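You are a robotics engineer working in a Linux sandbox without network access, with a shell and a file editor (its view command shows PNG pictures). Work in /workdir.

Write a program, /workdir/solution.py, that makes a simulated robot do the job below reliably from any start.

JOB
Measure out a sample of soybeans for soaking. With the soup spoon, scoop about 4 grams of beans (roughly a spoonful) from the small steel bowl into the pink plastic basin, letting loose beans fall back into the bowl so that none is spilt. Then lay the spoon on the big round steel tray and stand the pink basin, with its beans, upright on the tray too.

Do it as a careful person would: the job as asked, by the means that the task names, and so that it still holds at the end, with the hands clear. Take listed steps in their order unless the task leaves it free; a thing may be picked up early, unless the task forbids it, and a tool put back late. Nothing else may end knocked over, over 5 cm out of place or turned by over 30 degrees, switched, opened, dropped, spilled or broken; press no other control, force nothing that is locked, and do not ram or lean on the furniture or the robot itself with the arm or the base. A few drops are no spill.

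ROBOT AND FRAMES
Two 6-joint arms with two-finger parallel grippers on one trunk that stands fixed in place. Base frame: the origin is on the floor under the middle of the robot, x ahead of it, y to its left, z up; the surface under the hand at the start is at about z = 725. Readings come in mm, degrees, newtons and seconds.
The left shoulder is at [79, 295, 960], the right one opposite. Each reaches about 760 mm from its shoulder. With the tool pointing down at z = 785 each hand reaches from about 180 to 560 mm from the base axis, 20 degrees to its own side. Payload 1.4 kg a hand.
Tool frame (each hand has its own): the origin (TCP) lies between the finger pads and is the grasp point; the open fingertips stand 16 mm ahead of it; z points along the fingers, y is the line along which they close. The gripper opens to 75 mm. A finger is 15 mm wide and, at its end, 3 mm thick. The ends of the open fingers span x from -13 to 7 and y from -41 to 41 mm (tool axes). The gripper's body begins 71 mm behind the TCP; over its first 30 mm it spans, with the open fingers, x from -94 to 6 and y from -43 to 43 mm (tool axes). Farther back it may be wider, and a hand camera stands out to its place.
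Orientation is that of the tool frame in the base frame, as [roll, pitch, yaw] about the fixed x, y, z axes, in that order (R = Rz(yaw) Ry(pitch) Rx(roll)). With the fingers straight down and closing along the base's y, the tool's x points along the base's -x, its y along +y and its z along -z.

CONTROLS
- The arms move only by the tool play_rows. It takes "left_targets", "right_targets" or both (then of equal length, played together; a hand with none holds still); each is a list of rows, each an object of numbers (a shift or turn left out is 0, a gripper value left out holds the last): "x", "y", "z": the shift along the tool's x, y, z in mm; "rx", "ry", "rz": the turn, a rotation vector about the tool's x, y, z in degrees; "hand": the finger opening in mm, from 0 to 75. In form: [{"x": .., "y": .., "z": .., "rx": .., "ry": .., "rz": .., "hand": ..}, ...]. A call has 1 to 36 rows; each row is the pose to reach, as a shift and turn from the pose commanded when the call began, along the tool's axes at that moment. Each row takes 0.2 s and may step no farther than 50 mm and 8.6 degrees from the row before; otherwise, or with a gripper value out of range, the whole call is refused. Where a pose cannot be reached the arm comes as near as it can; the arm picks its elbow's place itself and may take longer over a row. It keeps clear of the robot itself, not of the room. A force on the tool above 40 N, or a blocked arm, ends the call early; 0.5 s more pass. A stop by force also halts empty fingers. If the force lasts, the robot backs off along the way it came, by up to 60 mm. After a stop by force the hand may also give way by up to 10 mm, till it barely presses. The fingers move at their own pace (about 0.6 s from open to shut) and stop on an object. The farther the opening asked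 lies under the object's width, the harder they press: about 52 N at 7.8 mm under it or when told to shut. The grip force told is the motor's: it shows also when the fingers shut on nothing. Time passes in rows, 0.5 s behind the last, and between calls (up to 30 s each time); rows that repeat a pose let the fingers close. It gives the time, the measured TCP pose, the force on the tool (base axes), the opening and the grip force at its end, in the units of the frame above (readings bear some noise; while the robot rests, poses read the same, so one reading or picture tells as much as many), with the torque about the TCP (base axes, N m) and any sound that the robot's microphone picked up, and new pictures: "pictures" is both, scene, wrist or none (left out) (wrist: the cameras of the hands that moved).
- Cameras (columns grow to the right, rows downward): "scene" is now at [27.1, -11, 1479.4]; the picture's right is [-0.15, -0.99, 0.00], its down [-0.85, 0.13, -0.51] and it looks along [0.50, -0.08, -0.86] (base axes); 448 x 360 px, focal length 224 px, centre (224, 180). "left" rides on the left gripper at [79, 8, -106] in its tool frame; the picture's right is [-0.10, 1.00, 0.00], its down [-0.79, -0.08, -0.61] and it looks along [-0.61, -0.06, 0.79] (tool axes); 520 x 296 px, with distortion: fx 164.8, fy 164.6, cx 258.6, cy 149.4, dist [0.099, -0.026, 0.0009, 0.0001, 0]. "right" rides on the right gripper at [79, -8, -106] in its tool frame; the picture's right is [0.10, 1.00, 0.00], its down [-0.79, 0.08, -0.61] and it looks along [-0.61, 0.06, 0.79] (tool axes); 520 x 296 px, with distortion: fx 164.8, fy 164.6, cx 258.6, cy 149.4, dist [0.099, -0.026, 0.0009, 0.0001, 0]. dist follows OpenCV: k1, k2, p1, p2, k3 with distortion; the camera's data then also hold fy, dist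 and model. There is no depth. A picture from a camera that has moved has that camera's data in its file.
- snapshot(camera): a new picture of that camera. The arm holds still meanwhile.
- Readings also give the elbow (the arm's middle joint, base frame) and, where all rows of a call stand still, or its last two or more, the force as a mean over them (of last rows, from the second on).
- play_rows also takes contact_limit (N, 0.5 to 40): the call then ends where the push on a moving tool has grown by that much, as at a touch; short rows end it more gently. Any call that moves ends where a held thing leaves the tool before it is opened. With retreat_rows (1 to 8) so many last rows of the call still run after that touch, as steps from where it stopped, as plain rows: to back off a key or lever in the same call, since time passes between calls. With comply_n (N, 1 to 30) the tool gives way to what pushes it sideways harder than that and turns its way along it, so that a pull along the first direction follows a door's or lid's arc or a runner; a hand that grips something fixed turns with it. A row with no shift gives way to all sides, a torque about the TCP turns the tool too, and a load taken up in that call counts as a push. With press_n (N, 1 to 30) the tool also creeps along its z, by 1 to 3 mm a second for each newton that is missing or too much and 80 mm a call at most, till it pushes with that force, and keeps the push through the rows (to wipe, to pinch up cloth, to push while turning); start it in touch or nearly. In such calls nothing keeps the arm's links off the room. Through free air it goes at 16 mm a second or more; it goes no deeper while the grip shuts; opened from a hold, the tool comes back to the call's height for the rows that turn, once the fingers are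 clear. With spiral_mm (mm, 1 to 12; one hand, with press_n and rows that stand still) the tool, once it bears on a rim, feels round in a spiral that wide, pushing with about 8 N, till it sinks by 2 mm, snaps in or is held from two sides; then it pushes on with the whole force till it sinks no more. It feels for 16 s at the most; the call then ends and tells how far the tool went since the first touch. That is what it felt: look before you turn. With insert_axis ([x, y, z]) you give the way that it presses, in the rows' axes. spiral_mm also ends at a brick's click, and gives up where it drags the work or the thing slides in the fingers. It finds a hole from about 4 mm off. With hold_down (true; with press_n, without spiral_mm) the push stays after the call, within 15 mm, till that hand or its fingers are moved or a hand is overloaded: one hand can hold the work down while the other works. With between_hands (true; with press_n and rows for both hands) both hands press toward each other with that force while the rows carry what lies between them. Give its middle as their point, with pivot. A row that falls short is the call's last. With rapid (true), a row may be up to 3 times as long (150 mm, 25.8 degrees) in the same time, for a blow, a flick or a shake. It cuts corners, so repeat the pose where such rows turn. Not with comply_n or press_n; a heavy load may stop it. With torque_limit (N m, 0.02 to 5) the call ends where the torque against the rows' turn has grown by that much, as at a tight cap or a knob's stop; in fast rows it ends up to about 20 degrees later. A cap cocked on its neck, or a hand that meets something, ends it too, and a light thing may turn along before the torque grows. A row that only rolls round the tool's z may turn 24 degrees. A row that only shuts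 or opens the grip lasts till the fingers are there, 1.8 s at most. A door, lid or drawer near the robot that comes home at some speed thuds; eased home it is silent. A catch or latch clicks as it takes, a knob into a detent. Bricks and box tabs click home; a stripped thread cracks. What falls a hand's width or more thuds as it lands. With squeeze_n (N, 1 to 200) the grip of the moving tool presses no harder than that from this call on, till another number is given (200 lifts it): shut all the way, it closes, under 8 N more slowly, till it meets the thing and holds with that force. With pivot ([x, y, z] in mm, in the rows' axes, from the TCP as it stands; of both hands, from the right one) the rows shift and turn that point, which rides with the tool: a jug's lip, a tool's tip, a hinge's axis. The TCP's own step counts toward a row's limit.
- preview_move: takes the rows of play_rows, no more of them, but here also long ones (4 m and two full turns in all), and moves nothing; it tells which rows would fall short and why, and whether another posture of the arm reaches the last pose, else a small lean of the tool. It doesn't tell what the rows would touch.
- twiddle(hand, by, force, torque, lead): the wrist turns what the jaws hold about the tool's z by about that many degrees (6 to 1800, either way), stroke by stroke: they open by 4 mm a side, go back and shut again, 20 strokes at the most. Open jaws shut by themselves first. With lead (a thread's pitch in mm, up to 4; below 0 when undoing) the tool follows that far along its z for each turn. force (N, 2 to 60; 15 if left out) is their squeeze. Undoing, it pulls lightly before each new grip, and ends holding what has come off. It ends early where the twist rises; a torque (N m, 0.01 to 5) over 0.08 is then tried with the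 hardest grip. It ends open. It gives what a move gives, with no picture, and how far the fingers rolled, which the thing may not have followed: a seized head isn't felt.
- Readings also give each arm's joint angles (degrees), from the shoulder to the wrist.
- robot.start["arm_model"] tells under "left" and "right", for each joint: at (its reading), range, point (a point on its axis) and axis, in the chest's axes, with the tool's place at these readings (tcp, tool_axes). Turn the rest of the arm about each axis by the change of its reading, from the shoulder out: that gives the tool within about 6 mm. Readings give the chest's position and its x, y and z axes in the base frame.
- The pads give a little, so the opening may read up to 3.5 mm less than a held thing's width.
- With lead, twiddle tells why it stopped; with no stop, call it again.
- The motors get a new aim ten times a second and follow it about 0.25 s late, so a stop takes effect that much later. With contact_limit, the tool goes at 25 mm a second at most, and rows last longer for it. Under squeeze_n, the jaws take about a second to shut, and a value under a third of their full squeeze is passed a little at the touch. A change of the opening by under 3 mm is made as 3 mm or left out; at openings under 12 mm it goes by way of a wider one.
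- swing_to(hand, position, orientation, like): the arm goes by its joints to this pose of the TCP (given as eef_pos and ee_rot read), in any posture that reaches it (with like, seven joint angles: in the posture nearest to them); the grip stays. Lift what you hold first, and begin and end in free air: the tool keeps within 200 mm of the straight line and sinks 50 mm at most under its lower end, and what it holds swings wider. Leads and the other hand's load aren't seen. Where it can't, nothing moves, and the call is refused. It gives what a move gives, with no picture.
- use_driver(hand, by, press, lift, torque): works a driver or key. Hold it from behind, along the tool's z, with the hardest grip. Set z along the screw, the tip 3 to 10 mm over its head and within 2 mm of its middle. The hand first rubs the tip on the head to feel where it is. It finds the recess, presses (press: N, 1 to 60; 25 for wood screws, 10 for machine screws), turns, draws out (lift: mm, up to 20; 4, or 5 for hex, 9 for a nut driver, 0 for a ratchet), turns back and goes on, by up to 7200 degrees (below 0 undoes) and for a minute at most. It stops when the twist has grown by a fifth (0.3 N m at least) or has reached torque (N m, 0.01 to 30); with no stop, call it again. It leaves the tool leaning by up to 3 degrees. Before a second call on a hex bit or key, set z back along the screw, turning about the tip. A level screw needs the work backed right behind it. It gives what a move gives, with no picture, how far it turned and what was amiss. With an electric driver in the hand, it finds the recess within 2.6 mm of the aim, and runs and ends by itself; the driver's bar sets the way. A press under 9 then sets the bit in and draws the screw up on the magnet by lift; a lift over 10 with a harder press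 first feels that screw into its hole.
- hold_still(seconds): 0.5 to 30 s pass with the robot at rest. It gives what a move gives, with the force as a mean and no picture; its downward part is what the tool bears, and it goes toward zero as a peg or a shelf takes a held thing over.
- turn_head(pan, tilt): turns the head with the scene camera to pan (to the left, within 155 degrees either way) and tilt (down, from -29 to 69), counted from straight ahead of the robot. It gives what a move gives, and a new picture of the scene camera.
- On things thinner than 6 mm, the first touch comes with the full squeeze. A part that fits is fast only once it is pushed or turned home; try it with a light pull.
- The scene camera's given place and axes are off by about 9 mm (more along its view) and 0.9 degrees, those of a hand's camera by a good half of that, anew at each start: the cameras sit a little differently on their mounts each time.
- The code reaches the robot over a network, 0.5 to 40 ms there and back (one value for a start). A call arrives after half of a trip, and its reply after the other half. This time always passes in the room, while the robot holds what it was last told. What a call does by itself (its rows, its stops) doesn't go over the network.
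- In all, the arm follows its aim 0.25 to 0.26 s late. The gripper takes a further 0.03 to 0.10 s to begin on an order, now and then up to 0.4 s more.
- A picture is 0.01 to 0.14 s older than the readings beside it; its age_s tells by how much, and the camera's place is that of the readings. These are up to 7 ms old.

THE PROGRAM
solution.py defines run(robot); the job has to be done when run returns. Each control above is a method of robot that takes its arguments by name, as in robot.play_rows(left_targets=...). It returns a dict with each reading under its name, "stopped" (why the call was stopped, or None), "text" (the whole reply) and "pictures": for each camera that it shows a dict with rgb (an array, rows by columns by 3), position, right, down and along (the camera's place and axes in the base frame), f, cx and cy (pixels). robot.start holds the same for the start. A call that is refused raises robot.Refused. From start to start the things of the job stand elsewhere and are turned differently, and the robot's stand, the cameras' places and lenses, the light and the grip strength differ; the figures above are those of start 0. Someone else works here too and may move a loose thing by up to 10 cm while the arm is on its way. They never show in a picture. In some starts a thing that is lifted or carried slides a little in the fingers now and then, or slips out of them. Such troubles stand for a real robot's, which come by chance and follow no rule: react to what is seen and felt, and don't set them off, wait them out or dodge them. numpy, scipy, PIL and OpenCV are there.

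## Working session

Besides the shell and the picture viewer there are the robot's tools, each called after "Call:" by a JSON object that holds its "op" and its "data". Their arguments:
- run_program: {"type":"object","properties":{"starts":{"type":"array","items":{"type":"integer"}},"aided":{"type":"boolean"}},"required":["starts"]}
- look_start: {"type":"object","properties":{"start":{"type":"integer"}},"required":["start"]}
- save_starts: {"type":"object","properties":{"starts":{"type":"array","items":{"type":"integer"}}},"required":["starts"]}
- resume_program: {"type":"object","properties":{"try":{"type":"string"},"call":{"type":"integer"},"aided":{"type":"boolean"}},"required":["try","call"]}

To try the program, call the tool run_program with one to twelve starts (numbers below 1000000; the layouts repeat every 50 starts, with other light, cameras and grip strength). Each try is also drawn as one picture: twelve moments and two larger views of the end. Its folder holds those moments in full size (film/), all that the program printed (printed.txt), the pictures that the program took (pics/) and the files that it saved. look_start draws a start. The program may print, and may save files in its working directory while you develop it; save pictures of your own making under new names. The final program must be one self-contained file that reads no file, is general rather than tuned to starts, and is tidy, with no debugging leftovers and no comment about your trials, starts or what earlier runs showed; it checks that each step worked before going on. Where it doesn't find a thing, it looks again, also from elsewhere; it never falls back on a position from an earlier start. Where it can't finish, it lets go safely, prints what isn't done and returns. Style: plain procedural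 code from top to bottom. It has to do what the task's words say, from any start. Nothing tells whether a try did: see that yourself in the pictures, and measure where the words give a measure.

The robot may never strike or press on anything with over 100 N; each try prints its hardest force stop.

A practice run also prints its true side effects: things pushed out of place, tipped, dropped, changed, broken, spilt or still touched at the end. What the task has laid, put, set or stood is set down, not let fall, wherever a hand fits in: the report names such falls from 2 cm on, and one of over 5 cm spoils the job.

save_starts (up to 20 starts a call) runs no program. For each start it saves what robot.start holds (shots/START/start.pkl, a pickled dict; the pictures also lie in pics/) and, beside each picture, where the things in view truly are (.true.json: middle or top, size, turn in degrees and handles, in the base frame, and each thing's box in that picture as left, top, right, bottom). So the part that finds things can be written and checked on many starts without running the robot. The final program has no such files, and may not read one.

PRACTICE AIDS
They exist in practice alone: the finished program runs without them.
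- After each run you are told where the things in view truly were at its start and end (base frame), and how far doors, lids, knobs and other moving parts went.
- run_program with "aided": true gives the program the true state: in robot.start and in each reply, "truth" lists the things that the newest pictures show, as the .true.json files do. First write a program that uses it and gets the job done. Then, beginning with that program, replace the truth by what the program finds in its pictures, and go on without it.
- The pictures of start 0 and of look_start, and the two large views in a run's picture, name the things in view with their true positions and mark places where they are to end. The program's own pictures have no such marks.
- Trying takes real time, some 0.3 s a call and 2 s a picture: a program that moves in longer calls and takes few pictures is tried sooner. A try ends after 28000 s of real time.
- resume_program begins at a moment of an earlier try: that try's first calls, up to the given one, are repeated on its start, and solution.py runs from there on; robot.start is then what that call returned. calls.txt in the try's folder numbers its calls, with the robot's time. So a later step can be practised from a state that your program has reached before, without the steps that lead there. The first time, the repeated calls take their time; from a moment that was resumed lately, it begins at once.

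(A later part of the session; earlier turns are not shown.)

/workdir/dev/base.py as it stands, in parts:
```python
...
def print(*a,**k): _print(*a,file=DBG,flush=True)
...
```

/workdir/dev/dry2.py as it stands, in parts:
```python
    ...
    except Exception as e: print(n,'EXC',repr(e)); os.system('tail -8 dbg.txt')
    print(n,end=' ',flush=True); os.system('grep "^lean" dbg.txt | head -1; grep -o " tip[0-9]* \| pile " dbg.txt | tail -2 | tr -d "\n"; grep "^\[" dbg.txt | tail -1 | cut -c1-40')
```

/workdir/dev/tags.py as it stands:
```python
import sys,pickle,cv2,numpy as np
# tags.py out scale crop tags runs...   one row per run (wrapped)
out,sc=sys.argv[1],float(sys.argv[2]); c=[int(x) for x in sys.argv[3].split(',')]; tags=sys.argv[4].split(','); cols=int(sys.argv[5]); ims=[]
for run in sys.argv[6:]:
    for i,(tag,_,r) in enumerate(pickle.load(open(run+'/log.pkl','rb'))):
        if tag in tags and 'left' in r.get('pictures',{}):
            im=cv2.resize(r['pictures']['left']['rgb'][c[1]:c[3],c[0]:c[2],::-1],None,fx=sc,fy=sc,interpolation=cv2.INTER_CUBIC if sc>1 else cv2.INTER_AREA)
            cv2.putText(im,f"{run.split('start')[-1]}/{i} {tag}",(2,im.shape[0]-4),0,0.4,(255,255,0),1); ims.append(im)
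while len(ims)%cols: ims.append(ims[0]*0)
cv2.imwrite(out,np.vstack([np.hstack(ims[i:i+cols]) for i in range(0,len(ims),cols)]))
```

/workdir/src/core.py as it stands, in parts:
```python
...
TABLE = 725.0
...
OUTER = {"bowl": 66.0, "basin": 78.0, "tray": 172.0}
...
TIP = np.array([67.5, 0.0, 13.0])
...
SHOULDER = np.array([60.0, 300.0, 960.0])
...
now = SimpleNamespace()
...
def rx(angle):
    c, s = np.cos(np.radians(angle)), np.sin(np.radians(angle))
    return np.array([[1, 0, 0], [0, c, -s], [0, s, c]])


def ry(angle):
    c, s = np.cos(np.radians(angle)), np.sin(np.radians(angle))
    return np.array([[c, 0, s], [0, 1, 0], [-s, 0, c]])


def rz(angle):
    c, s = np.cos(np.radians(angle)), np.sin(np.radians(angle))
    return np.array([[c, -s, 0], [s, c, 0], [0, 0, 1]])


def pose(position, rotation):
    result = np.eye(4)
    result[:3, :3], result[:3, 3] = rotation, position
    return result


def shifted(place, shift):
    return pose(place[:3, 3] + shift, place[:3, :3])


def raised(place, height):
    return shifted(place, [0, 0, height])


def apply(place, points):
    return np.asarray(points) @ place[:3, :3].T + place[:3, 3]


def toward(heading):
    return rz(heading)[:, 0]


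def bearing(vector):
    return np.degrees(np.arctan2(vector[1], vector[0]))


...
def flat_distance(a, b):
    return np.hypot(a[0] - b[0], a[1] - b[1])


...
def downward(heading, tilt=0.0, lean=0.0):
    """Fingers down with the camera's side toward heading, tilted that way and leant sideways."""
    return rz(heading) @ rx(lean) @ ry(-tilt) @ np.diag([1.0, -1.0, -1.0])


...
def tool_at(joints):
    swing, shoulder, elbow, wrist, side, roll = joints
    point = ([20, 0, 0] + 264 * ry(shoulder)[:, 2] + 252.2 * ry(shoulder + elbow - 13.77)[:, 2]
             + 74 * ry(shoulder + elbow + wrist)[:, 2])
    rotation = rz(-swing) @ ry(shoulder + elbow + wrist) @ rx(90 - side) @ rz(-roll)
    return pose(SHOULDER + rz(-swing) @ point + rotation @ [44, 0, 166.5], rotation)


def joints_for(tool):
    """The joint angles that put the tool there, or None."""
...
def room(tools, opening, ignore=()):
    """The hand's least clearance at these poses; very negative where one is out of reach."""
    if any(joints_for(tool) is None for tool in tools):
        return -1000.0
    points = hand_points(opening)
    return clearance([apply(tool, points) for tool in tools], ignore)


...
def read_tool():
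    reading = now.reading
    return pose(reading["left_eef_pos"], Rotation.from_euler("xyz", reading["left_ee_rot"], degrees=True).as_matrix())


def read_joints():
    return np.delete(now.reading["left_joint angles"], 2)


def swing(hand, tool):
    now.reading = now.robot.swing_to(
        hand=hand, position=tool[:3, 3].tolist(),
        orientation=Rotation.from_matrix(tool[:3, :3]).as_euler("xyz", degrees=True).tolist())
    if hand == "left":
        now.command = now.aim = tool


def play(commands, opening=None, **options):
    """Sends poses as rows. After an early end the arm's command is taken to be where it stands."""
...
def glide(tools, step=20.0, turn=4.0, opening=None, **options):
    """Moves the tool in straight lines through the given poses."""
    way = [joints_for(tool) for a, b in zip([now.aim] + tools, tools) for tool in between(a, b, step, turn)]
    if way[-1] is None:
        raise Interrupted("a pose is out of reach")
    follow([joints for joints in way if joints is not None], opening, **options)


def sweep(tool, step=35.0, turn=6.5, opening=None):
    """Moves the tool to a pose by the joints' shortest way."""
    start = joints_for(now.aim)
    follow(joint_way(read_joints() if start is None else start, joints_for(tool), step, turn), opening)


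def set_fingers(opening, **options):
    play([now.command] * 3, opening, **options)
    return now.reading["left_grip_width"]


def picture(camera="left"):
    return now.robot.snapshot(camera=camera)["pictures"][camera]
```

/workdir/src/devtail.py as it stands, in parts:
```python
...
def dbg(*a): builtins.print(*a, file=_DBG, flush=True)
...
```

View /workdir/dev/m0.png

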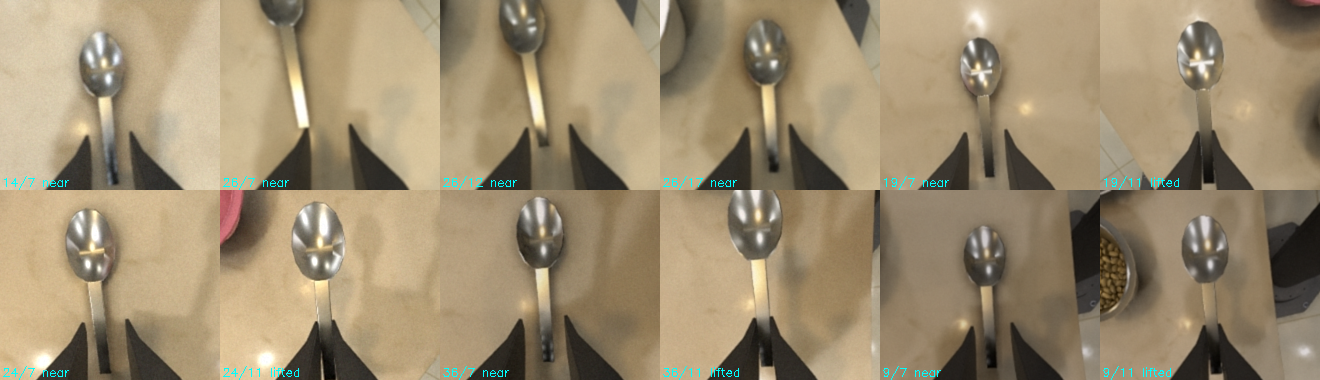

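```bash
cd /workdir; python3 - <<'E'
import pickle,cv2,numpy as np
rows=[]
for s in (19,24,36):
    row=[]
    for i,(tag,_,r) in enumerate(pickle.load(open(f'runs/015_start{s}/log.pkl','rb'))):
        if 'left' in r.get('pictures',{}) and tag.startswith(('scooped','shed','level','load','tip','wiggle','bounce','after')):
            im=cv2.resize(r['pictures']['left']['rgb'][0:90,210:290,::-1],None,fx=1.5,fy=1.5,interpolation=cv2.INTER_CUBIC)
            cv2.putText(im,f"{s}/{i} {tag}",(2,im.shape[0]-4),0,0.38,(255,255,0),1); row.append(im)
            if tag=='after': rows.append(np.hstack(row+[im*0]*(12-len(row)))); row=[]
cv2.imwrite('dev/m0.png',np.vstack(rows))
E
```

```text
(no output)
```

View /workdir/dev/m0.png

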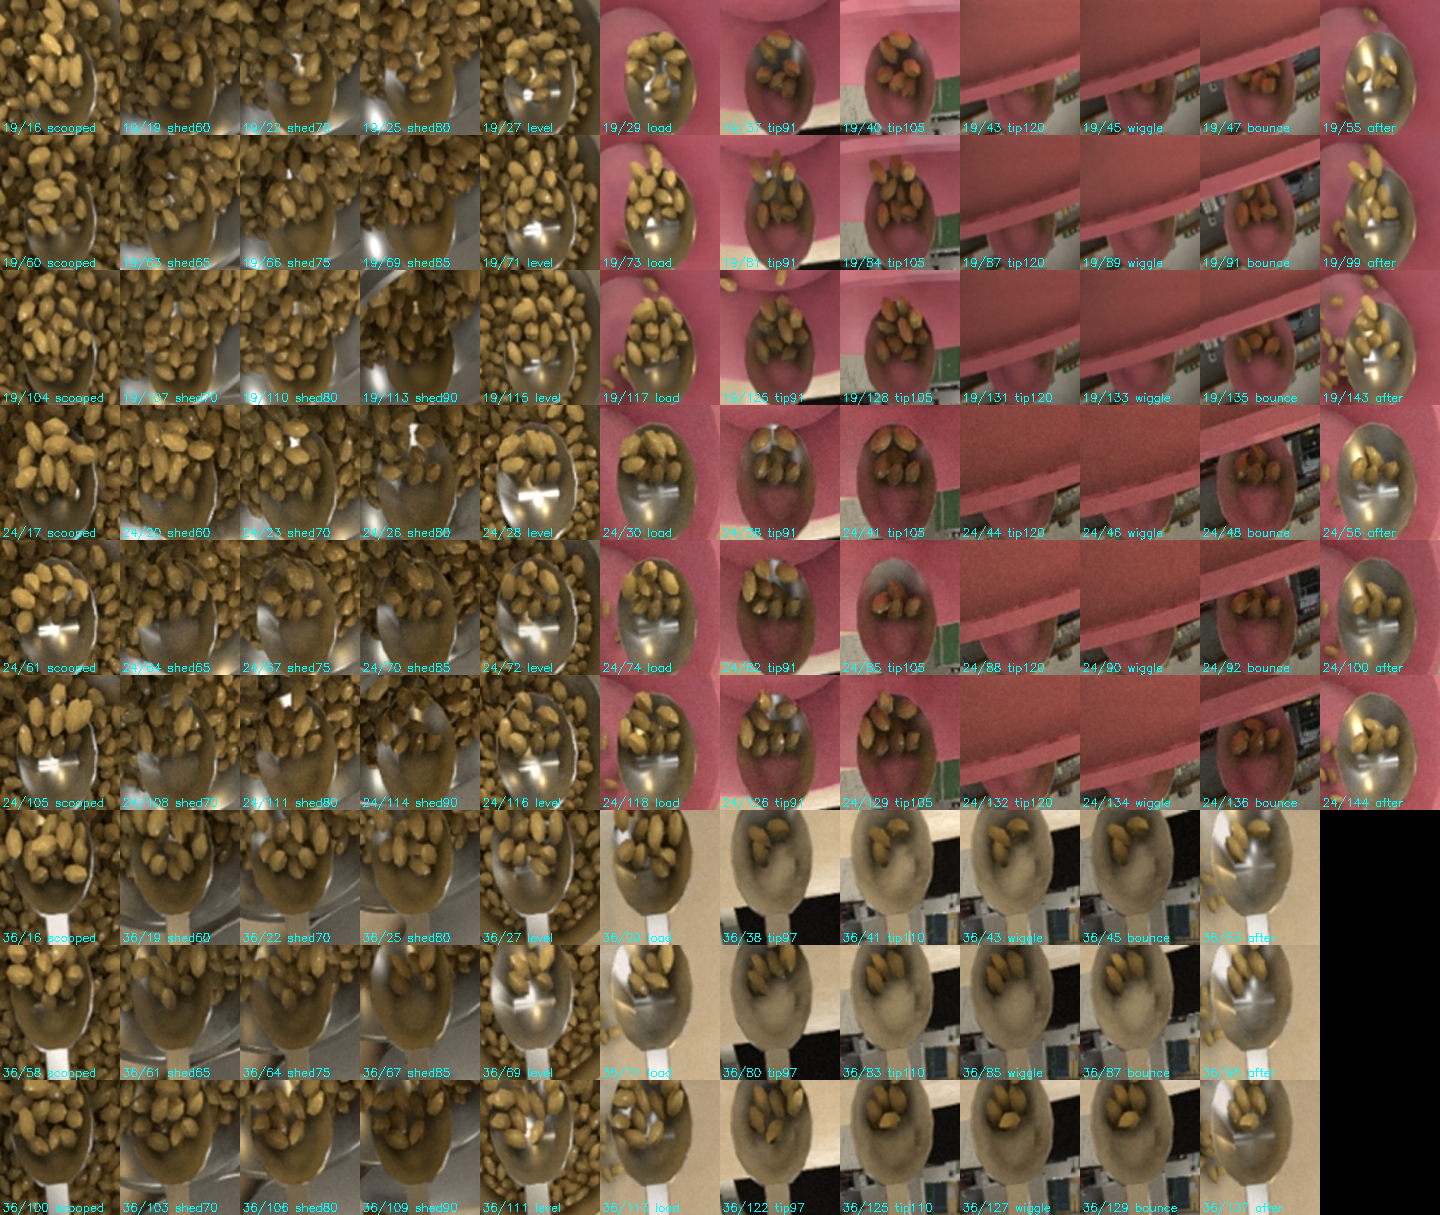

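```bash
cd /workdir; python3 dev/tags.py dev/m0.png 1.5 60,0,460,260 pile 3 runs/015_start36 runs/015_start24 runs/015_start19; python3 dev/tags.py dev/m1.png 1.5 130,0,390,200 after,load 6 runs/015_start36;  python3 -c "
import cv2,numpy as np
a=cv2.imread('dev/m0.png');b=cv2.imread('dev/m1.png');b=cv2.resize(b,(a.shape[1],int(b.shape[0]*a.shape[1]/b.shape[1])));cv2.imwrite('dev/m0.png',np.vstack([a,b]))"
```

```text
(no output)
```

View /workdir/dev/m0.png

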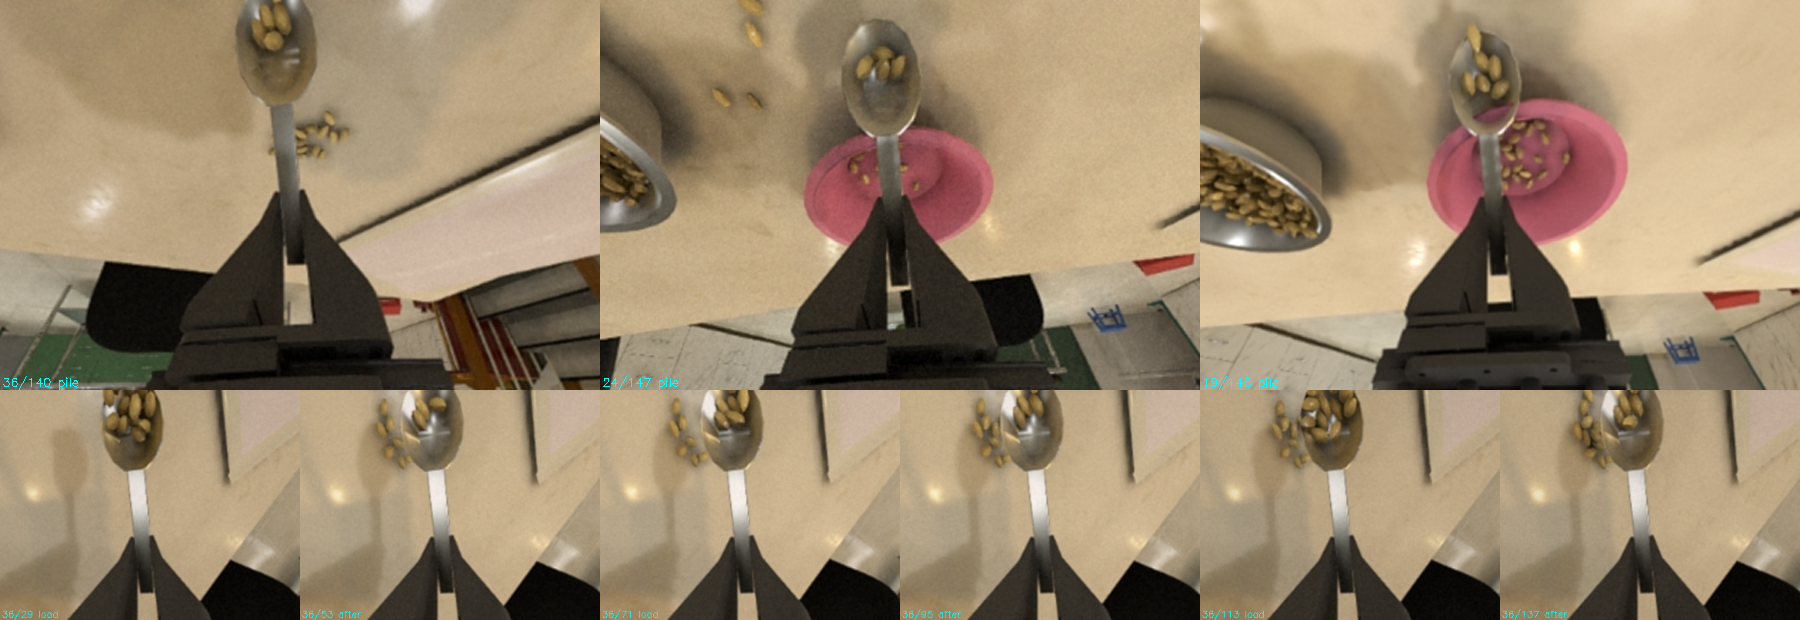

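```bash
cd /workdir; python3 - <<'E'
import pickle,cv2,numpy as np
L=pickle.load(open('runs/015_start36/log.pkl','rb'))
a=cv2.resize(L[140][2]['pictures']['left']['rgb'][55:125,225:305,::-1],None,fx=7,fy=7,interpolation=cv2.INTER_CUBIC)
b=cv2.resize(L[137][2]['pictures']['left']['rgb'][0:70,185:265,::-1],None,fx=7,fy=7,interpolation=cv2.INTER_CUBIC)
L=pickle.load(open('runs/012_start18/log.pkl','rb')); p=L[-1][2]['pictures']['left']['rgb']
c=cv2.resize(p[0:175,160:360,::-1],None,fx=2.8,fy=2.8,interpolation=cv2.INTER_CUBIC)
cv2.imwrite('dev/m0.png',np.hstack([a,b,c]))
E
```

```text
(no output)
```

View /workdir/dev/m0.png

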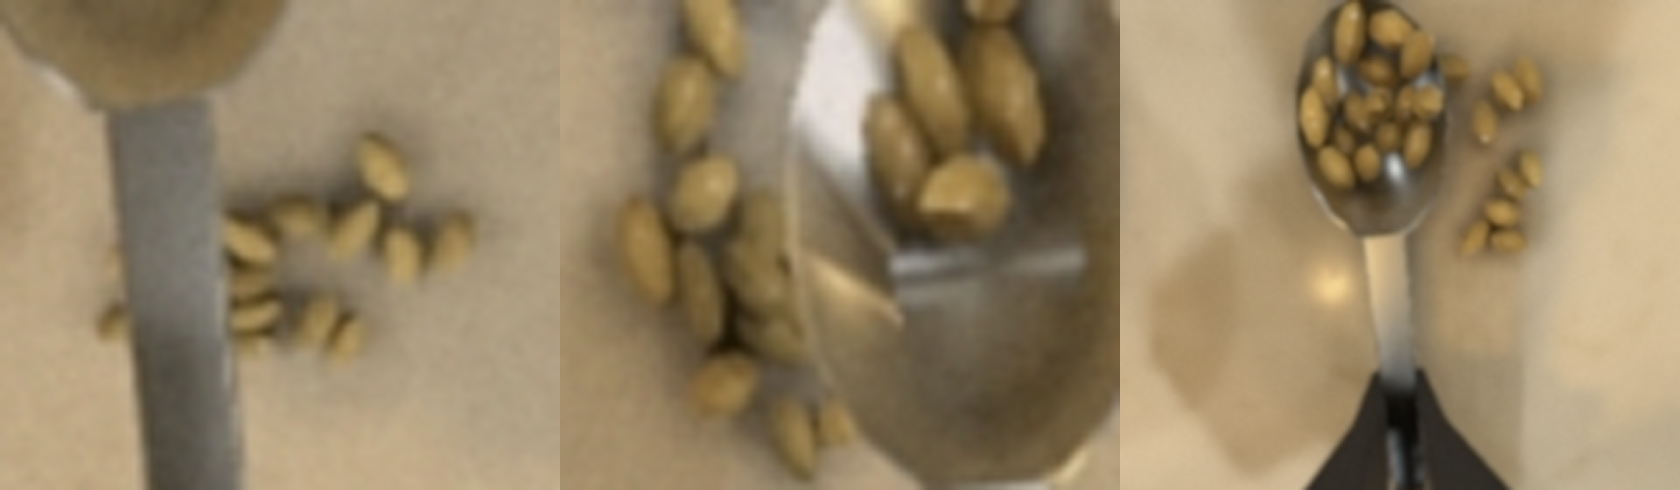

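```bash
cd /workdir; cat > dev/a13.py <<'E'
exec(open('src/core.py').read()); import pickle
np.set_printoptions(precision=1, suppress=True, linewidth=170)
G=pose([-28,0,19.5],downward(0,30))
for s in (24,19):
  L=pickle.load(open(f'runs/015_start{s}/log.pkl','rb'))
  idx=[i for i,(t,_,r) in enumerate(L) if t=='level' and 'time_s' in r][0]
  now.reading=L[idx-2][2]; q0=read_joints(); now.reading=L[idx][2]; q1=read_joints(); print(L[idx][1])
  for q in np.linspace(q0,q1,5):
    P=tool_at(q)@np.linalg.inv(G); print(apply(P,TIP),'gravity in spoon',np.degrees(np.arcsin(-P[2,:2])),q)
  for i in range(idx+2,idx+9):
    if 'time_s' in L[i][2]: now.reading=L[i][2]; P=read_tool()@np.linalg.inv(G); print('  ',apply(P,TIP),np.degrees(np.arcsin(-P[2,:2])))
E
python3 dev/a13.py
cat > dev/a14.py <<'E'
exec(open('src/core.py').read()); now.places={}
def spoon_at(centre, heading, ahead, z, pitch, lean=0.0):
    rotation = rz(heading) @ rx(lean) @ ry(pitch)
    return pose([centre[0], centre[1], z] + ahead * toward(heading) - rotation @ TIP, rotation)
for a in (45,60):
  G=pose([-28,0,17],downward(0,a)); print('a',a)
  P=[(-10,790,40),(-15,772,50),(8,750,50),(30,747,42),(43,755,31),(46,768,25),(30,805,22),(10,780,60),(10,780,90),(10,785,110)]
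  for D in (320,400,450,500,530,560,590,620):
    c=SHOULDER+[D,0,0]; out=[]
    for lean in (0,10,20,30):
        hs=[h for h in range(20,180,4) if room([spoon_at(c,h,s,z,th,-lean)@G for s,z,th in P[:-2]],11)>5]
        out.append(f"{lean}:{hs[0]}-{hs[-1]}" if hs else f"{lean}:--")
    for th in (90,110,120,130,140,150):
        hs=[h for h in range(40,181,4) if room([spoon_at(c,h,-10,772,th,0)@G],11)>5]
        out.append(f" th{th}:{hs[0]}-{hs[-1]}" if hs else f" th{th}:--")
    print(D,*out)
E
python3 dev/a14.py
```

```text
{'bowl': array([520.,  50., 755.]), 'basin': array([637., 231., 751.]), 'tray': array([ 460., -178.,  735.])}
[526.6  64.4 803.6] gravity in spoon [15.2  9.6] [ 46.5  62.1  47.8  64.9 106.6 -73.6]
[560.3 103.2 803.9] gravity in spoon [15.1 14.8] [ 41.   64.4  44.   62.4 108.5 -70. ]
[589.7 146.4 804.1] gravity in spoon [15.4 20. ] [ 35.5  66.8  40.3  60.  110.3 -66.4]
[614.4 193.4 804. ] gravity in spoon [16.2 25.1] [ 30.   69.1  36.5  57.5 112.2 -62.9]
[633.9 243.6 803.6] gravity in spoon [17.4 30. ] [ 24.5  71.4  32.8  55.  114.1 -59.3]
   [633.  241.3 806.6] [17.4 29.8]
   [625.4 244.5 783.9] [28.9 29.2]
   [626.1 240.7 775.2] [44.8 19.6]
   [639.2 223.5 761. ] [60.5  9.7]
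   [641.  229.1 761.6] [75.8  0.1]
   [641.  225.8 760.7] [89.4 -0.5]
   [640.6 225.8 761.1] [89.4 -0.5]
{'bowl': array([569.,  86., 755.]), 'basin': array([618., 283., 751.]), 'tray': array([ 460., -178.,  735.])}
[577.2 102.3 807.6] gravity in spoon [14.9 15. ] [ 40.   64.   44.3  60.9 107.9 -74.9]
[593.3 150.3 805.2] gravity in spoon [15.8 16.2] [ 34.5  63.8  44.8  59.6 107.5 -73.4]
[604.9 199.6 802.9] gravity in spoon [16.8 17.3] [ 29.1  63.6  45.3  58.4 107.1 -71.9]
[612.1 249.6 800.5] gravity in spoon [17.8 18.4] [ 23.6  63.4  45.8  57.1 106.7 -70.4]
[614.7 299.9 798.1] gravity in spoon [18.9 19.4] [ 18.1  63.2  46.3  55.9 106.3 -68.9]
   [615.  298.1 803.2] [18.8 19.5]
   [611.1 297.5 788.6] [32.  19.7]
   [602.5 294.1 771.8] [44.3 19.4]
   [622.7 279.3 762.7] [60.4  9.7]
   [623.6 283.2 762.9] [76.1 -0.2]
   [623.9 282.2 762.1] [89.6 -0.2]
   [623.5 282.4 762. ] [89.6 -0.2]
a 45
320 0:60-144 10:64-156 20:68-160 30:72-156  th90:88-180  th110:108-164  th120:120-148  th130:--  th140:--  th150:--
400 0:64-112 10:64-124 20:68-132 30:68-140  th90:84-180  th110:104-180  th120:112-180  th130:132-140  th140:--  th150:--
450 0:64-96 10:64-112 20:68-120 30:68-128  th90:84-180  th110:100-180  th120:108-180  th130:128-144  th140:--  th150:--
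500 0:64-84 10:64-96 20:68-108 30:68-116  th90:96-180  th110:104-180  th120:108-180  th130:128-152  th140:--  th150:--
530 0:-- 10:64-88 20:68-100 30:68-108  th90:104-180  th110:104-180  th120:108-180  th130:124-164  th140:--  th150:--
560 0:-- 10:64-80 20:68-92 30:68-100  th90:116-180  th110:112-180  th120:112-180  th130:124-180  th140:--  th150:--
590 0:-- 10:-- 20:68-84 30:68-96  th90:128-180  th110:116-180  th120:116-180  th130:120-180  th140:--  th150:--
620 0:-- 10:-- 20:68-76 30:68-88  th90:140-180  th110:120-180  th120:116-180  th130:120-180  th140:--  th150:--
a 60
320 0:52-112 10:56-124 20:60-128 30:60-132  th90:76-180  th110:96-180  th120:108-164  th130:120-148  th140:132-144  th150:--
400 0:56-96 10:60-108 20:60-112 30:60-120  th90:76-180  th110:92-180  th120:100-180  th130:112-180  th140:120-148  th150:--
450 0:56-88 10:60-100 20:60-104 30:60-112  th90:72-180  th110:92-180  th120:100-180  th130:108-180  th140:116-152  th150:--
500 0:56-80 10:60-88 20:60-96 30:60-104  th90:92-180  th110:100-180  th120:104-180  th130:108-180  th140:112-164  th150:--
530 0:60-68 10:60-84 20:60-92 30:60-96  th90:108-180  th110:104-180  th120:104-180  th130:108-180  th140:112-180  th150:--
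560 0:-- 10:60-76 20:60-84 30:60-92  th90:132-180  th110:112-180  th120:112-180  th130:112-180  th140:112-180  th150:--
590 0:-- 10:60-68 20:60-80 30:60-88  th90:--  th110:120-180  th120:116-180  th130:116-180  th140:116-180  th150:--
620 0:-- 10:-- 20:60-72 30:64-80  th90:--  th110:128-180  th120:124-180  th130:120-180  th140:116-180  th150:--
```

```bash
cd /workdir; cat > dev/t11.py <<'E'
NAMES = dict(bowl="steel bowl", basin="plastic basin", tray="round tray")
def spoon_at(centre, heading, ahead, z, pitch, lean=0.0):
    rotation = rz(heading) @ rx(lean) @ ry(pitch)
    return pose([centre[0], centre[1], z] + ahead * toward(heading) - rotation @ TIP, rotation)
def look(t):
    tag(t); picture(); T = now.robot.truth
    now.places = {k: np.array(T[n]["centre"]) for k, n in NAMES.items()}
    dbg("   truth", t, T["soup spoon"]); return T["soup spoon"]
def tipping_way(centre, G, z, top, prefer=135):
    for final in range(top, 85, -5):
        way = []
        for pitch in np.linspace(final, 25, 8):
            options = []
            for turn in range(55, 181, 5):
                for lean in (0, -10, -20):
                    tool = spoon_at(centre, bearing(centre - SHOULDER) + turn, 0, z + max(0, 60 - pitch) * 1.3, pitch, lean) @ G
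                    q = joints_for(tool)
                    if q is not None and room([tool], 11) > 10:
                        options.append((-lean + (np.abs(q - joints_for(way[-1][1])).max() if way else abs(turn - prefer) * .1), tool))
            if not options: break
            way.append((pitch, min(options, key=lambda o: o[0])[1]))
        else: return way[::-1]
def run(robot):
    now.robot, now.reading = robot, robot.start
    swing("right", pose([230, -450, 1000], downward(150)))
    swing("left", pose([330, 250, 950], downward(180)))
    G = pose([-26, 0, 19.5], downward(0, 30))
    lying = lambda s: pose([*s["centre"][:2], TABLE], rz(s["yaw"] - 90))
    s = look("survey")
    for k in range(6):
        P = lying(s); sweep(raised(P @ G, 110), opening=34); glide([raised(P @ G, 18)]); s = look("near")
        if np.linalg.norm(lying(s) - P) > 3: glide([raised(P @ G, 110)]); continue
        try: glide([raised(P @ G, -7)], step=6); set_fingers(0); glide([raised(P @ G, 110)]); s = look("lifted"); break
        except Interrupted: s = look("dropped")
    spots = sorted((SHOULDER + d * toward(a) for d in (380, 450, 520, 580) for a in range(-30, 19, 4)), key=lambda c: -min(min(flat_distance(c, x) - OUTER[k] for k, x in now.places.items()), 90) - .05 * flat_distance(c, SHOULDER))
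    target = spots[0]; dbg("target", target)
    for n, method in enumerate("FDPP"):
        if n == 2:
            spot, h = next((c, bearing(c - SHOULDER) + t) for c in spots for t in range(90, 180, 10) if flat_distance(c, target) > 110 and room([spoon_at(c, bearing(c - SHOULDER) + t, 0, z, 85) @ g for z in (712, 820) for g in (G, pose([-26, 0, 19.5], downward(0, 62)))], 11) > 10)
            sweep(spoon_at(spot, h, 0, 820, 85) @ G); glide([spoon_at(spot, h, 0, 745, 85) @ G]); look("pre")
            glide([spoon_at(spot, h, 0, 712, 85) @ G], step=5); look("touch"); set_fingers(0, squeeze_n=10); look("light")
            G = pose([-26, 0, 19.5], downward(0, 62)); glide([spoon_at(spot, h, 0, 712, 85) @ G], turn=3); look("turned")
            set_fingers(0, squeeze_n=200); glide([spoon_at(spot, h, 0, 820, 85) @ G]); s = look("pivoted")
        def path(b, h, lean, dz=0): return [spoon_at(b, h, a, z + dz, p, lean) @ G for a, z, p in
            [(20, 812, 22), (-15, 772, 52), (8, 748, 50), (30, 745, 42), (43, 753, 31), (46, 768, 25), (35, 785, 25), (10, 780, 60)]]
        b = now.places["bowl"]
        lean, h = next((l, bearing(b - SHOULDER) + t) for l in range(0, -40, -5) for t in range(62, 120, 2) if all(joints_for(x) is not None for d in (-12, 12) for e in (-4, 4) for x in path(b + d * toward(bearing(b - SHOULDER)), bearing(b - SHOULDER) + t + e, l)))
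        dbg("lean", lean, "h", h)
        W = path(b, h, lean); sweep(W[0]); s = look("over")
        off = np.array(s["centre"]) - apply(read_tool() @ np.linalg.inv(G), [0, 0, 6.5]); dbg("off", off); off = off * (np.linalg.norm(off) < 25)
        W = path(now.places["bowl"] - off, h, lean, -off[2])
        glide([W[1]]); glide(W[2:], 6, 3); glide([W[6], W[0]], 10, 5); look("level")
        way = tipping_way(target, G, 762, 110 if n < 2 else 145, 165 if method == "D" else 135); dbg("tip", way[-1][0])
        sweep(way[0][1], 25, 4); look("load")
        for p, T in way:
            sweep(T, 15, 4)
            if p > 85: set_fingers(0); look(f"tip{int(p)}")
        S = T @ np.linalg.inv(G); normal = toward(bearing(S[:3, 2])); C = now.command
        if method == "F":
            for amp in (15, 24, 40):
                play([shifted(C, normal * amp * (-1) ** k) for k in range(12)] + [C], rapid=amp > 24); look(f"shake{amp}")
        if method == "D":
            dish = apply(S, [45, 0, 8])
            def rocked(a): R = Rotation.from_rotvec(T[:3, 2] * a, degrees=True).as_matrix(); return pose(dish + R @ (T[:3, 3] - dish), R @ T[:3, :3])
            A = [max((a for a in range(0, 50, 5) if room([rocked(sg * b) for b in range(0, a + 1, 5)], 11) > 5)) * sg for sg in (1, -1)]; dbg("rock", A)
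            for k in range(2):
                glide([rocked(a) for a in (A[0] / 2, A[0], A[0] / 2, 0, A[1] / 2, A[1], A[1] / 2, 0) * 2], 30, 8); look(f"rock{k}")
        for p, T in way[::-1][1:]: sweep(T, 30, 7)
        look("after")
    for side in (-45, 45):
        for d in (40, 80, 120):
            V = pose([*(target - d * toward(bearing(target - SHOULDER)) + side * toward(bearing(target - SHOULDER) + 90))[:2], 850], downward(bearing(target - SHOULDER) + 180, -10))
            if room([V], 11) > 10: sweep(V); look("pile"); break
E
cat src/core.py dev/t11.py src/devtail.py > solution.py; sed -i 's/grep "^lean" dbg.txt | head -1/grep -E "^(lean|tip|rock|target)" dbg.txt | cut -c1-22 | tr "\\n" " "/' dev/dry2.py; python3 -W ignore dev/dry2.py 14 26 36 27 40 44 18
```

```text
14 target [639.6 279.8 96 lean 0 h 40.1944289077 tip 110.0 lean 0 h 40.1944289077 tip 110.0 rock [45, -45] lean 0 h 22.1944289077 tip 140.0 lean 0 h 22.1944289077 tip 140.0  pile  pile [162] snapshot pile t=240.1 p=[560.7 328
26 target [631.2 400.7 96 lean 0 h 47.9642250331 tip 110.0 lean 0 h 47.9642250331 tip 110.0 rock [45, -45] lean 0 h 35.9642250331 tip 140.0 lean 0 h 35.9642250331 tip 140.0  pile  pile [162] snapshot pile t=239.5 p=[543.8 432
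36 target [562.3  10.  96 lean 0 h 44.4304686667 tip 110.0 lean 0 h 44.4304686667 tip 110.0 rock [45, -35] lean 0 h 32.4304686667 tip 140.0 lean 0 h 32.4304686667 tip 140.0  pile  pile [162] snapshot pile t=237.9 p=[515.6  90
27 target [581.3  45.7 96 lean 0 h 44.9453959009 tip 110.0 lean 0 h 44.9453959009 tip 110.0 rock [45, -20] lean 0 h 32.9453959009 tip 140.0 lean 0 h 32.9453959009 tip 140.0  pile  pile [162] snapshot pile t=226.1 p=[529.1 122
40 target [622.8 440.3 96 lean 0 h 49.9966541554 tip 110.0 lean 0 h 49.9966541554 tip 110.0 rock [45, -45] lean 0 h 35.9966541554 tip 140.0 lean 0 h 35.9966541554 tip 140.0  pile  pile [162] snapshot pile t=238.7 p=[533.4 465
44 target [639.6 320.2 96 lean 0 h 32.1908868120 tip 110.0 lean 0 h 32.1908868120 tip 110.0 rock [45, -45] lean 0 h 20.1908868120 tip 140.0 lean 0 h 20.1908868120 tip 140.0  pile  pile [162] snapshot pile t=244.5 p=[557.5 363
18 target [488.  439.1 96 lean -5 h 54.501434324 tip 110.0 lean -5 h 54.501434324 tip 110.0 rock [5, -45] lean 0 h 38.5014343240 tip 140.0 lean 0 h 38.5014343240 tip 140.0  pile  pile [160] snapshot pile t=231.9 p=[435.9 470
```

Call:
{"op": "run_program", "data": {"starts": [14,26,36,44], "aided": true}}

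```text
start 14: the program ran to its end; ended at 254 s after 162 calls; force stops 0; side effects: spilled 13 ml or g; spoon is still touched; something was spilt; picture: runs/016_start14/film.png
truly, at the start (base frame, mm): soup spoon middle [340.0, 294.0, 731.0], turned -21.0 degrees; steel bowl middle [420.0, 0.0, 755.0], turned 90.0 degrees; plastic basin middle [515.0, 163.0, 751.0], turned 167.0 degrees; round tray middle [360.0, -228.0, 735.0], turned 90.0 degrees
truly, at the end (base frame, mm): soup spoon middle [547.0, 330.0, 821.0], turned -92.0 degrees; steel bowl middle [433.0, 3.0, 755.0], turned 95.0 degrees; plastic basin middle [515.0, 163.0, 751.0], turned 167.0 degrees; round tray middle [360.0, -228.0, 735.0], turned 90.0 degrees; tea cup middle [401.0, -669.0, 781.0], turned 90.0 degrees; bagged shirt middle [635.0, 720.0, 735.0]; tea tray middle [515.0, -600.0, 742.0], turned 87.0 degrees; tea cup middle [408.0, -745.0, 781.0], turned 90.0 degrees; tea cup middle [472.0, -748.0, 781.0], turned 90.0 degrees

start 26: the program ran to its end; ended at 246 s after 162 calls; force stops 0; side effects: spilled 12 ml or g; spoon is still touched; something was spilt; picture: runs/016_start26/film.png
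truly, at the start (base frame, mm): soup spoon middle [362.0, 348.0, 731.0], turned -39.0 degrees; steel bowl middle [408.0, 130.0, 755.0], turned -17.0 degrees; plastic basin middle [583.0, 210.0, 751.0], turned -1.0 degrees; round tray middle [460.0, -178.0, 735.0], turned 90.0 degrees
truly, at the end (base frame, mm): soup spoon middle [532.0, 430.0, 827.0], turned -80.0 degrees; steel bowl middle [427.0, 142.0, 755.0], turned -10.0 degrees; plastic basin middle [583.0, 210.0, 751.0], turned -1.0 degrees; round tray middle [460.0, -178.0, 735.0], turned 90.0 degrees; tea cup middle [501.0, -619.0, 781.0], turned 90.0 degrees; bagged shirt middle [735.0, 770.0, 735.0]; tea cup middle [508.0, -695.0, 781.0], turned 90.0 degrees

start 36: the program ran to its end; ended at 244 s after 162 calls; force stops 0; side effects: spilled 12 ml or g; spoon is still touched; something was spilt; picture: runs/016_start36/film.png
truly, at the start (base frame, mm): soup spoon middle [292.0, 347.0, 731.0], turned -5.0 degrees; steel bowl middle [342.0, 140.0, 755.0], turned 168.0 degrees; plastic basin middle [573.0, 187.0, 751.0], turned 88.0 degrees; round tray middle [332.0, -142.0, 735.0], turned -179.0 degrees
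truly, at the end (base frame, mm): soup spoon middle [495.0, 99.0, 813.0], turned -118.0 degrees; steel bowl middle [369.0, 162.0, 755.0], turned 176.0 degrees; plastic basin middle [543.0, 287.0, 751.0], turned 123.0 degrees; round tray middle [332.0, -142.0, 735.0], turned -179.0 degrees; tea cup middle [402.0, -619.0, 781.0], turned 90.0 degrees; tea tray middle [515.0, -550.0, 742.0], turned 87.0 degrees; tea cup middle [473.0, -698.0, 781.0], turned 90.0 degrees; teapot lid middle [568.0, -666.0, 888.0], turned -120.0 degrees; teapot middle [570.0, -663.0, 818.0], turned -120.0 degrees

start 44: the program ran to its end; ended at 256 s after 162 calls; force stops 0; side effects: spilled 12 ml or g; spoon is still touched; something was spilt; picture: runs/016_start44/film.png
truly, at the start (base frame, mm): soup spoon middle [376.0, 235.0, 731.0], turned -25.0 degrees; steel bowl middle [363.0, 29.0, 755.0], turned 91.0 degrees; plastic basin middle [538.0, 168.0, 751.0], turned -77.0 degrees; round tray middle [410.0, -228.0, 735.0], turned 90.0 degrees
truly, at the end (base frame, mm): soup spoon middle [546.0, 364.0, 807.0], turned -84.0 degrees; steel bowl middle [408.0, 39.0, 755.0], turned 98.0 degrees; plastic basin middle [538.0, 168.0, 751.0], turned -77.0 degrees; round tray middle [410.0, -228.0, 735.0], turned 90.0 degrees; tea cup middle [452.0, -669.0, 781.0], turned 90.0 degrees; bagged shirt middle [685.0, 720.0, 735.0]; tea cup middle [458.0, -745.0, 781.0], turned 90.0 degrees; tea tray middle [565.0, -600.0, 742.0], turned 87.0 degrees
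```

```bash
cd /workdir; cat > dev/strip.py <<'E'
import pickle,cv2,numpy as np,sys
# strip.py out scale crop tags endtag runs
out,sc=sys.argv[1],float(sys.argv[2]); c=[int(x) for x in sys.argv[3].split(',')]; tags=tuple(sys.argv[4].split(',')); end=sys.argv[5]; rows=[]
for run in sys.argv[6:]:
    row=[]
    for i,(tag,_,r) in enumerate(pickle.load(open(run+'/log.pkl','rb'))):
        if 'left' in r.get('pictures',{}) and tag.startswith(tags) and i:
            im=cv2.resize(r['pictures']['left']['rgb'][c[1]:c[3],c[0]:c[2],::-1],None,fx=sc,fy=sc,interpolation=cv2.INTER_CUBIC)
            cv2.putText(im,f"{run.split('start')[-1]}/{i} {tag}",(2,im.shape[0]-4),0,0.36,(255,255,0),1); row.append(im)
            if tag==end: rows.append(row); row=[]
    if row: rows.append(row)
n=max(map(len,rows)); cv2.imwrite(out,np.vstack([np.hstack(r+[r[0]*0]*(n-len(r))) for r in rows]))
E
python3 - <<'E'
import pickle,cv2,numpy as np
rows=[]
for s in (14,26,36,44):
    row=[];k=0
    for i,(tag,_,r) in enumerate(pickle.load(open(f'runs/016_start{s}/log.pkl','rb'))):
        if 'left' in r.get('pictures',{}) and tag.startswith(('load','tip','shake','rock','after')):
            im=cv2.resize(r['pictures']['left']['rgb'][0:100,210:290,::-1],None,fx=1.3,fy=1.3,interpolation=cv2.INTER_CUBIC)
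            cv2.putText(im,f"{s}/{i} {tag}",(2,im.shape[0]-4),0,0.34,(255,255,0),1); row.append(im)
            if tag=='after':
                k+=1
                if k%2==0: rows.append(np.hstack(row+[im*0]*(14-len(row)))); row=[]
cv2.imwrite('dev/m0.png',np.vstack(rows))
E
for s in 14 26 36 44; do grep -E "truth (pre|touch|light|turned|pivoted|over)|^off|STOP" runs/016_start$s/dbg.txt | sed "s/{'name': 'soup spoon', //; s/'size.*'yaw'/yaw/; s/, 'foot.*//" | tr '\n' ';'; echo; done
```

```text
   truth over 'centre': [387.0, -25.0, 833.0], yaw: 130.0, 'tilt': 20;off [3.3 3.7 1.6];   truth over 'centre': [386.0, -24.0, 827.0], yaw: 130.0, 'tilt': 20;off [3.1 3.5 0.3];   truth pre 'centre': [577.0, 381.0, 807.0], yaw: -129.0, 'tilt': 84;   truth touch 'centre': [586.0, 381.0, 792.0], yaw: -130.0, 'tilt': 86;   truth light 'centre': [586.0, 380.0, 792.0], yaw: -130.0, 'tilt': 85;   truth turned 'centre': [567.0, 391.0, 779.0], yaw: -130.0, 'tilt': 51;   truth pivoted 'centre': [569.0, 393.0, 889.0], yaw: -130.0, 'tilt': 51;   truth over 'centre': [385.0, -9.0, 843.0], yaw: 112.0, 'tilt': 12;off [ 9.8  7.1 15.2];   truth over 'centre': [390.0, -8.0, 842.0], yaw: 112.0, 'tilt': 13;off [ 9.8  6.6 15.1];
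   truth over 'centre': [376.0, 102.0, 827.0], yaw: 138.0, 'tilt': 23;off [-0.6  3.9 -2. ];   truth over 'centre': [378.0, 98.0, 827.0], yaw: 138.0, 'tilt': 23;off [ 0.1  3.2 -2.1];   truth pre 'centre': [508.0, 371.0, 813.0], yaw: -160.0, 'tilt': 86;   truth touch 'centre': [506.0, 369.0, 792.0], yaw: -159.0, 'tilt': 87;   truth light 'centre': [507.0, 368.0, 792.0], yaw: -159.0, 'tilt': 86;   truth turned 'centre': [500.0, 385.0, 779.0], yaw: -160.0, 'tilt': 51;   truth pivoted 'centre': [500.0, 385.0, 884.0], yaw: -160.0, 'tilt': 51;   truth over 'centre': [377.0, 116.0, 838.0], yaw: 127.0, 'tilt': 12;off [ 5.9 10.1 11.1];   truth over 'centre': [389.0, 121.0, 840.0], yaw: 128.0, 'tilt': 12;off [ 6.4 10.6 11.4];
   truth over 'centre': [307.0, 113.0, 825.0], yaw: 136.0, 'tilt': 23;off [-0.3  3.5 -4.8];   truth over 'centre': [311.0, 115.0, 827.0], yaw: 137.0, 'tilt': 23;off [-0.6  3.3 -3.9];   truth pre 'centre': [575.0, 390.0, 810.0], yaw: -128.0, 'tilt': 87;   truth touch 'centre': [581.0, 389.0, 793.0], yaw: -128.0, 'tilt': 88;   truth light 'centre': [581.0, 389.0, 793.0], yaw: -128.0, 'tilt': 88;   truth turned 'centre': [569.0, 400.0, 780.0], yaw: -128.0, 'tilt': 56;   truth pivoted 'centre': [563.0, 399.0, 875.0], yaw: -128.0, 'tilt': 55;   truth over 'centre': [315.0, 134.0, 840.0], yaw: 126.0, 'tilt': 10;off [ 5.1 11.7 10.8];   truth over 'centre': [327.0, 140.0, 841.0], yaw: 127.0, 'tilt': 10;off [ 5.2 12.1 11. ];
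   truth over 'centre': [325.0, 14.0, 830.0], yaw: 126.0, 'tilt': 19;off [3.6 6.8 2.4];   truth over 'centre': [330.0, 13.0, 829.0], yaw: 126.0, 'tilt': 19;off [3.4 6.8 1.4];   truth pre 'centre': [567.0, 419.0, 802.0], yaw: -123.0, 'tilt': 82;   truth touch 'centre': [578.0, 419.0, 792.0], yaw: -124.0, 'tilt': 84;   truth light 'centre': [578.0, 419.0, 792.0], yaw: -124.0, 'tilt': 84;   truth turned 'centre': [554.0, 431.0, 776.0], yaw: -123.0, 'tilt': 49;   truth pivoted 'centre': [552.0, 431.0, 883.0], yaw: -122.0, 'tilt': 49;   truth over 'centre': [331.0, 22.0, 848.0], yaw: 113.0, 'tilt': 15;off [ 9.5  7.8 20.3];   truth over 'centre': [351.0, 26.0, 839.0], yaw: 114.0, 'tilt': 14;off [ 9.8  8.3 19.9];Traceback (most recent call last):
  File "<stdin>", line 12, in <module>
    return _nx.concatenate(arrs, 0, dtype=dtype, casting=casting)
           ~~~~~~~~~~~~~~~^^^^^^^^^^^^^^^^^^^^^^^^^^^^^^^^^^^^^^^
ValueError: all the input array dimensions except for the concatenation axis must match exactly, but along dimension 1, the array at index 0 has size 1560 and the array at index 1 has size 1456
```

View /workdir/dev/m0.png

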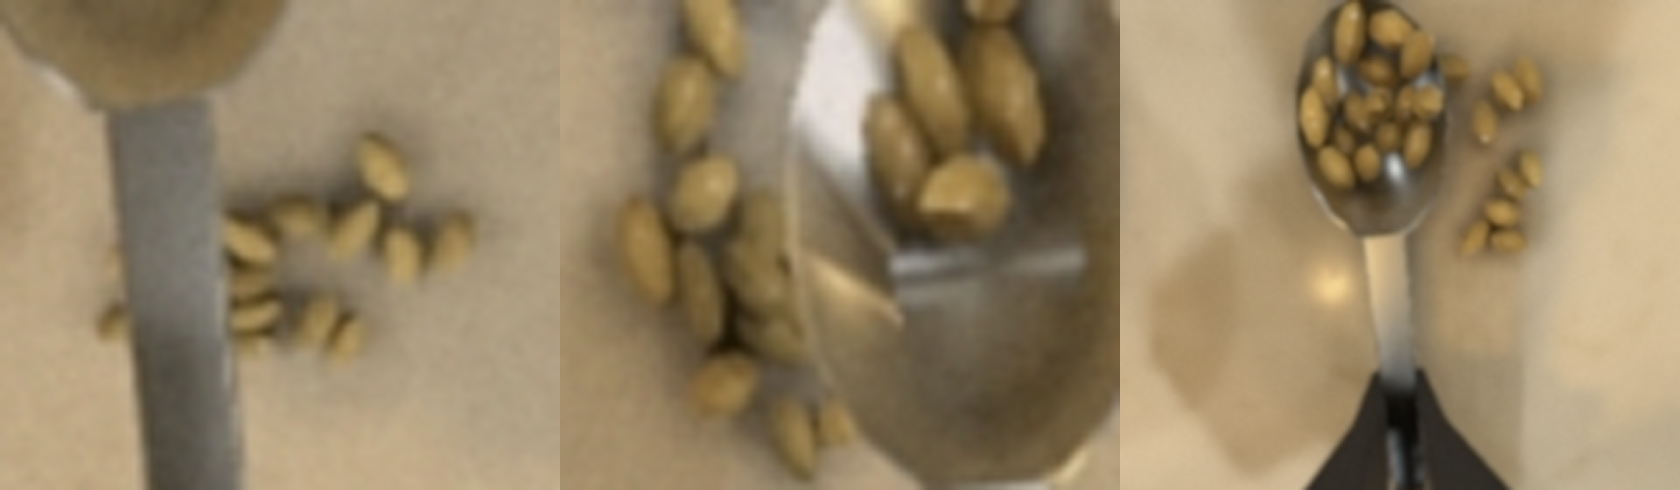

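```bash
cd /workdir; python3 - <<'E'
import pickle,cv2,numpy as np
rows=[]
for s in (14,26,36,44):
    row=[];k=0
    for i,(tag,_,r) in enumerate(pickle.load(open(f'runs/016_start{s}/log.pkl','rb'))):
        if 'left' in r.get('pictures',{}) and tag.startswith(('load','tip','shake','rock','after')):
            im=cv2.resize(r['pictures']['left']['rgb'][0:100,210:290,::-1],None,fx=1.3,fy=1.3,interpolation=cv2.INTER_CUBIC)
            cv2.putText(im,f"{s}/{i} {tag}",(2,im.shape[0]-4),0,0.34,(255,255,0),1); row.append(im)
            if tag=='after':
                k+=1
                if k%2==0: rows.append(np.hstack(row+[im*0]*(15-len(row)))); row=[]
cv2.imwrite('dev/m0.png',np.vstack(rows))
E
python3 dev/tags.py dev/m1.png 2 150,20,370,170 pile 4 runs/016_start14 runs/016_start26 runs/016_start36 runs/016_start44; grep -A1 -E "play_rows (touch|light|turned)" runs/016_start14/dbg.txt | cut -c1-150; python3 -c "
import pickle
L=pickle.load(open('runs/016_start14/log.pkl','rb'))
print([(t,r['left_gripper_force'],r['left_grip_width']) for t,_,r in L if t in('pre','touch','light','turned','pivoted') and 'time_s' in r])"
```

```text
[88] play_rows touch t=142.4 p=[579.6, 387.8, 818.9] F=[-2.6, -0.3, 5.0] w=11.5
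[89] snapshot light t=None p=None F=None w=None
--
[90] play_rows light t=145.2 p=[573.6, 387.8, 806.1] F=[-9.0, -1.3, -1.0] w=11.5
   want [573.4 389.2 805.7] off [ 0.2 -1.4  0.4]
--
[92] play_rows turned t=146.3 p=[573.6, 388.2, 806.2] F=[-3.4, -1.0, 0.3] w=10.9
[93] play_rows turned t=148.1 p=[574.1, 390.6, 915.6] F=[-9.9, -2.8, -2.9] w=10.9
   want [573.4 389.2 913.7] off [0.7 1.4 1.9]
[('pre', 56.0, 10.9), ('touch', 14.5, 11.5), ('light', 14.6, 11.5), ('turned', 56.0, 10.9), ('turned', 55.7, 10.9), ('pivoted', 56.1, 10.9)]
```

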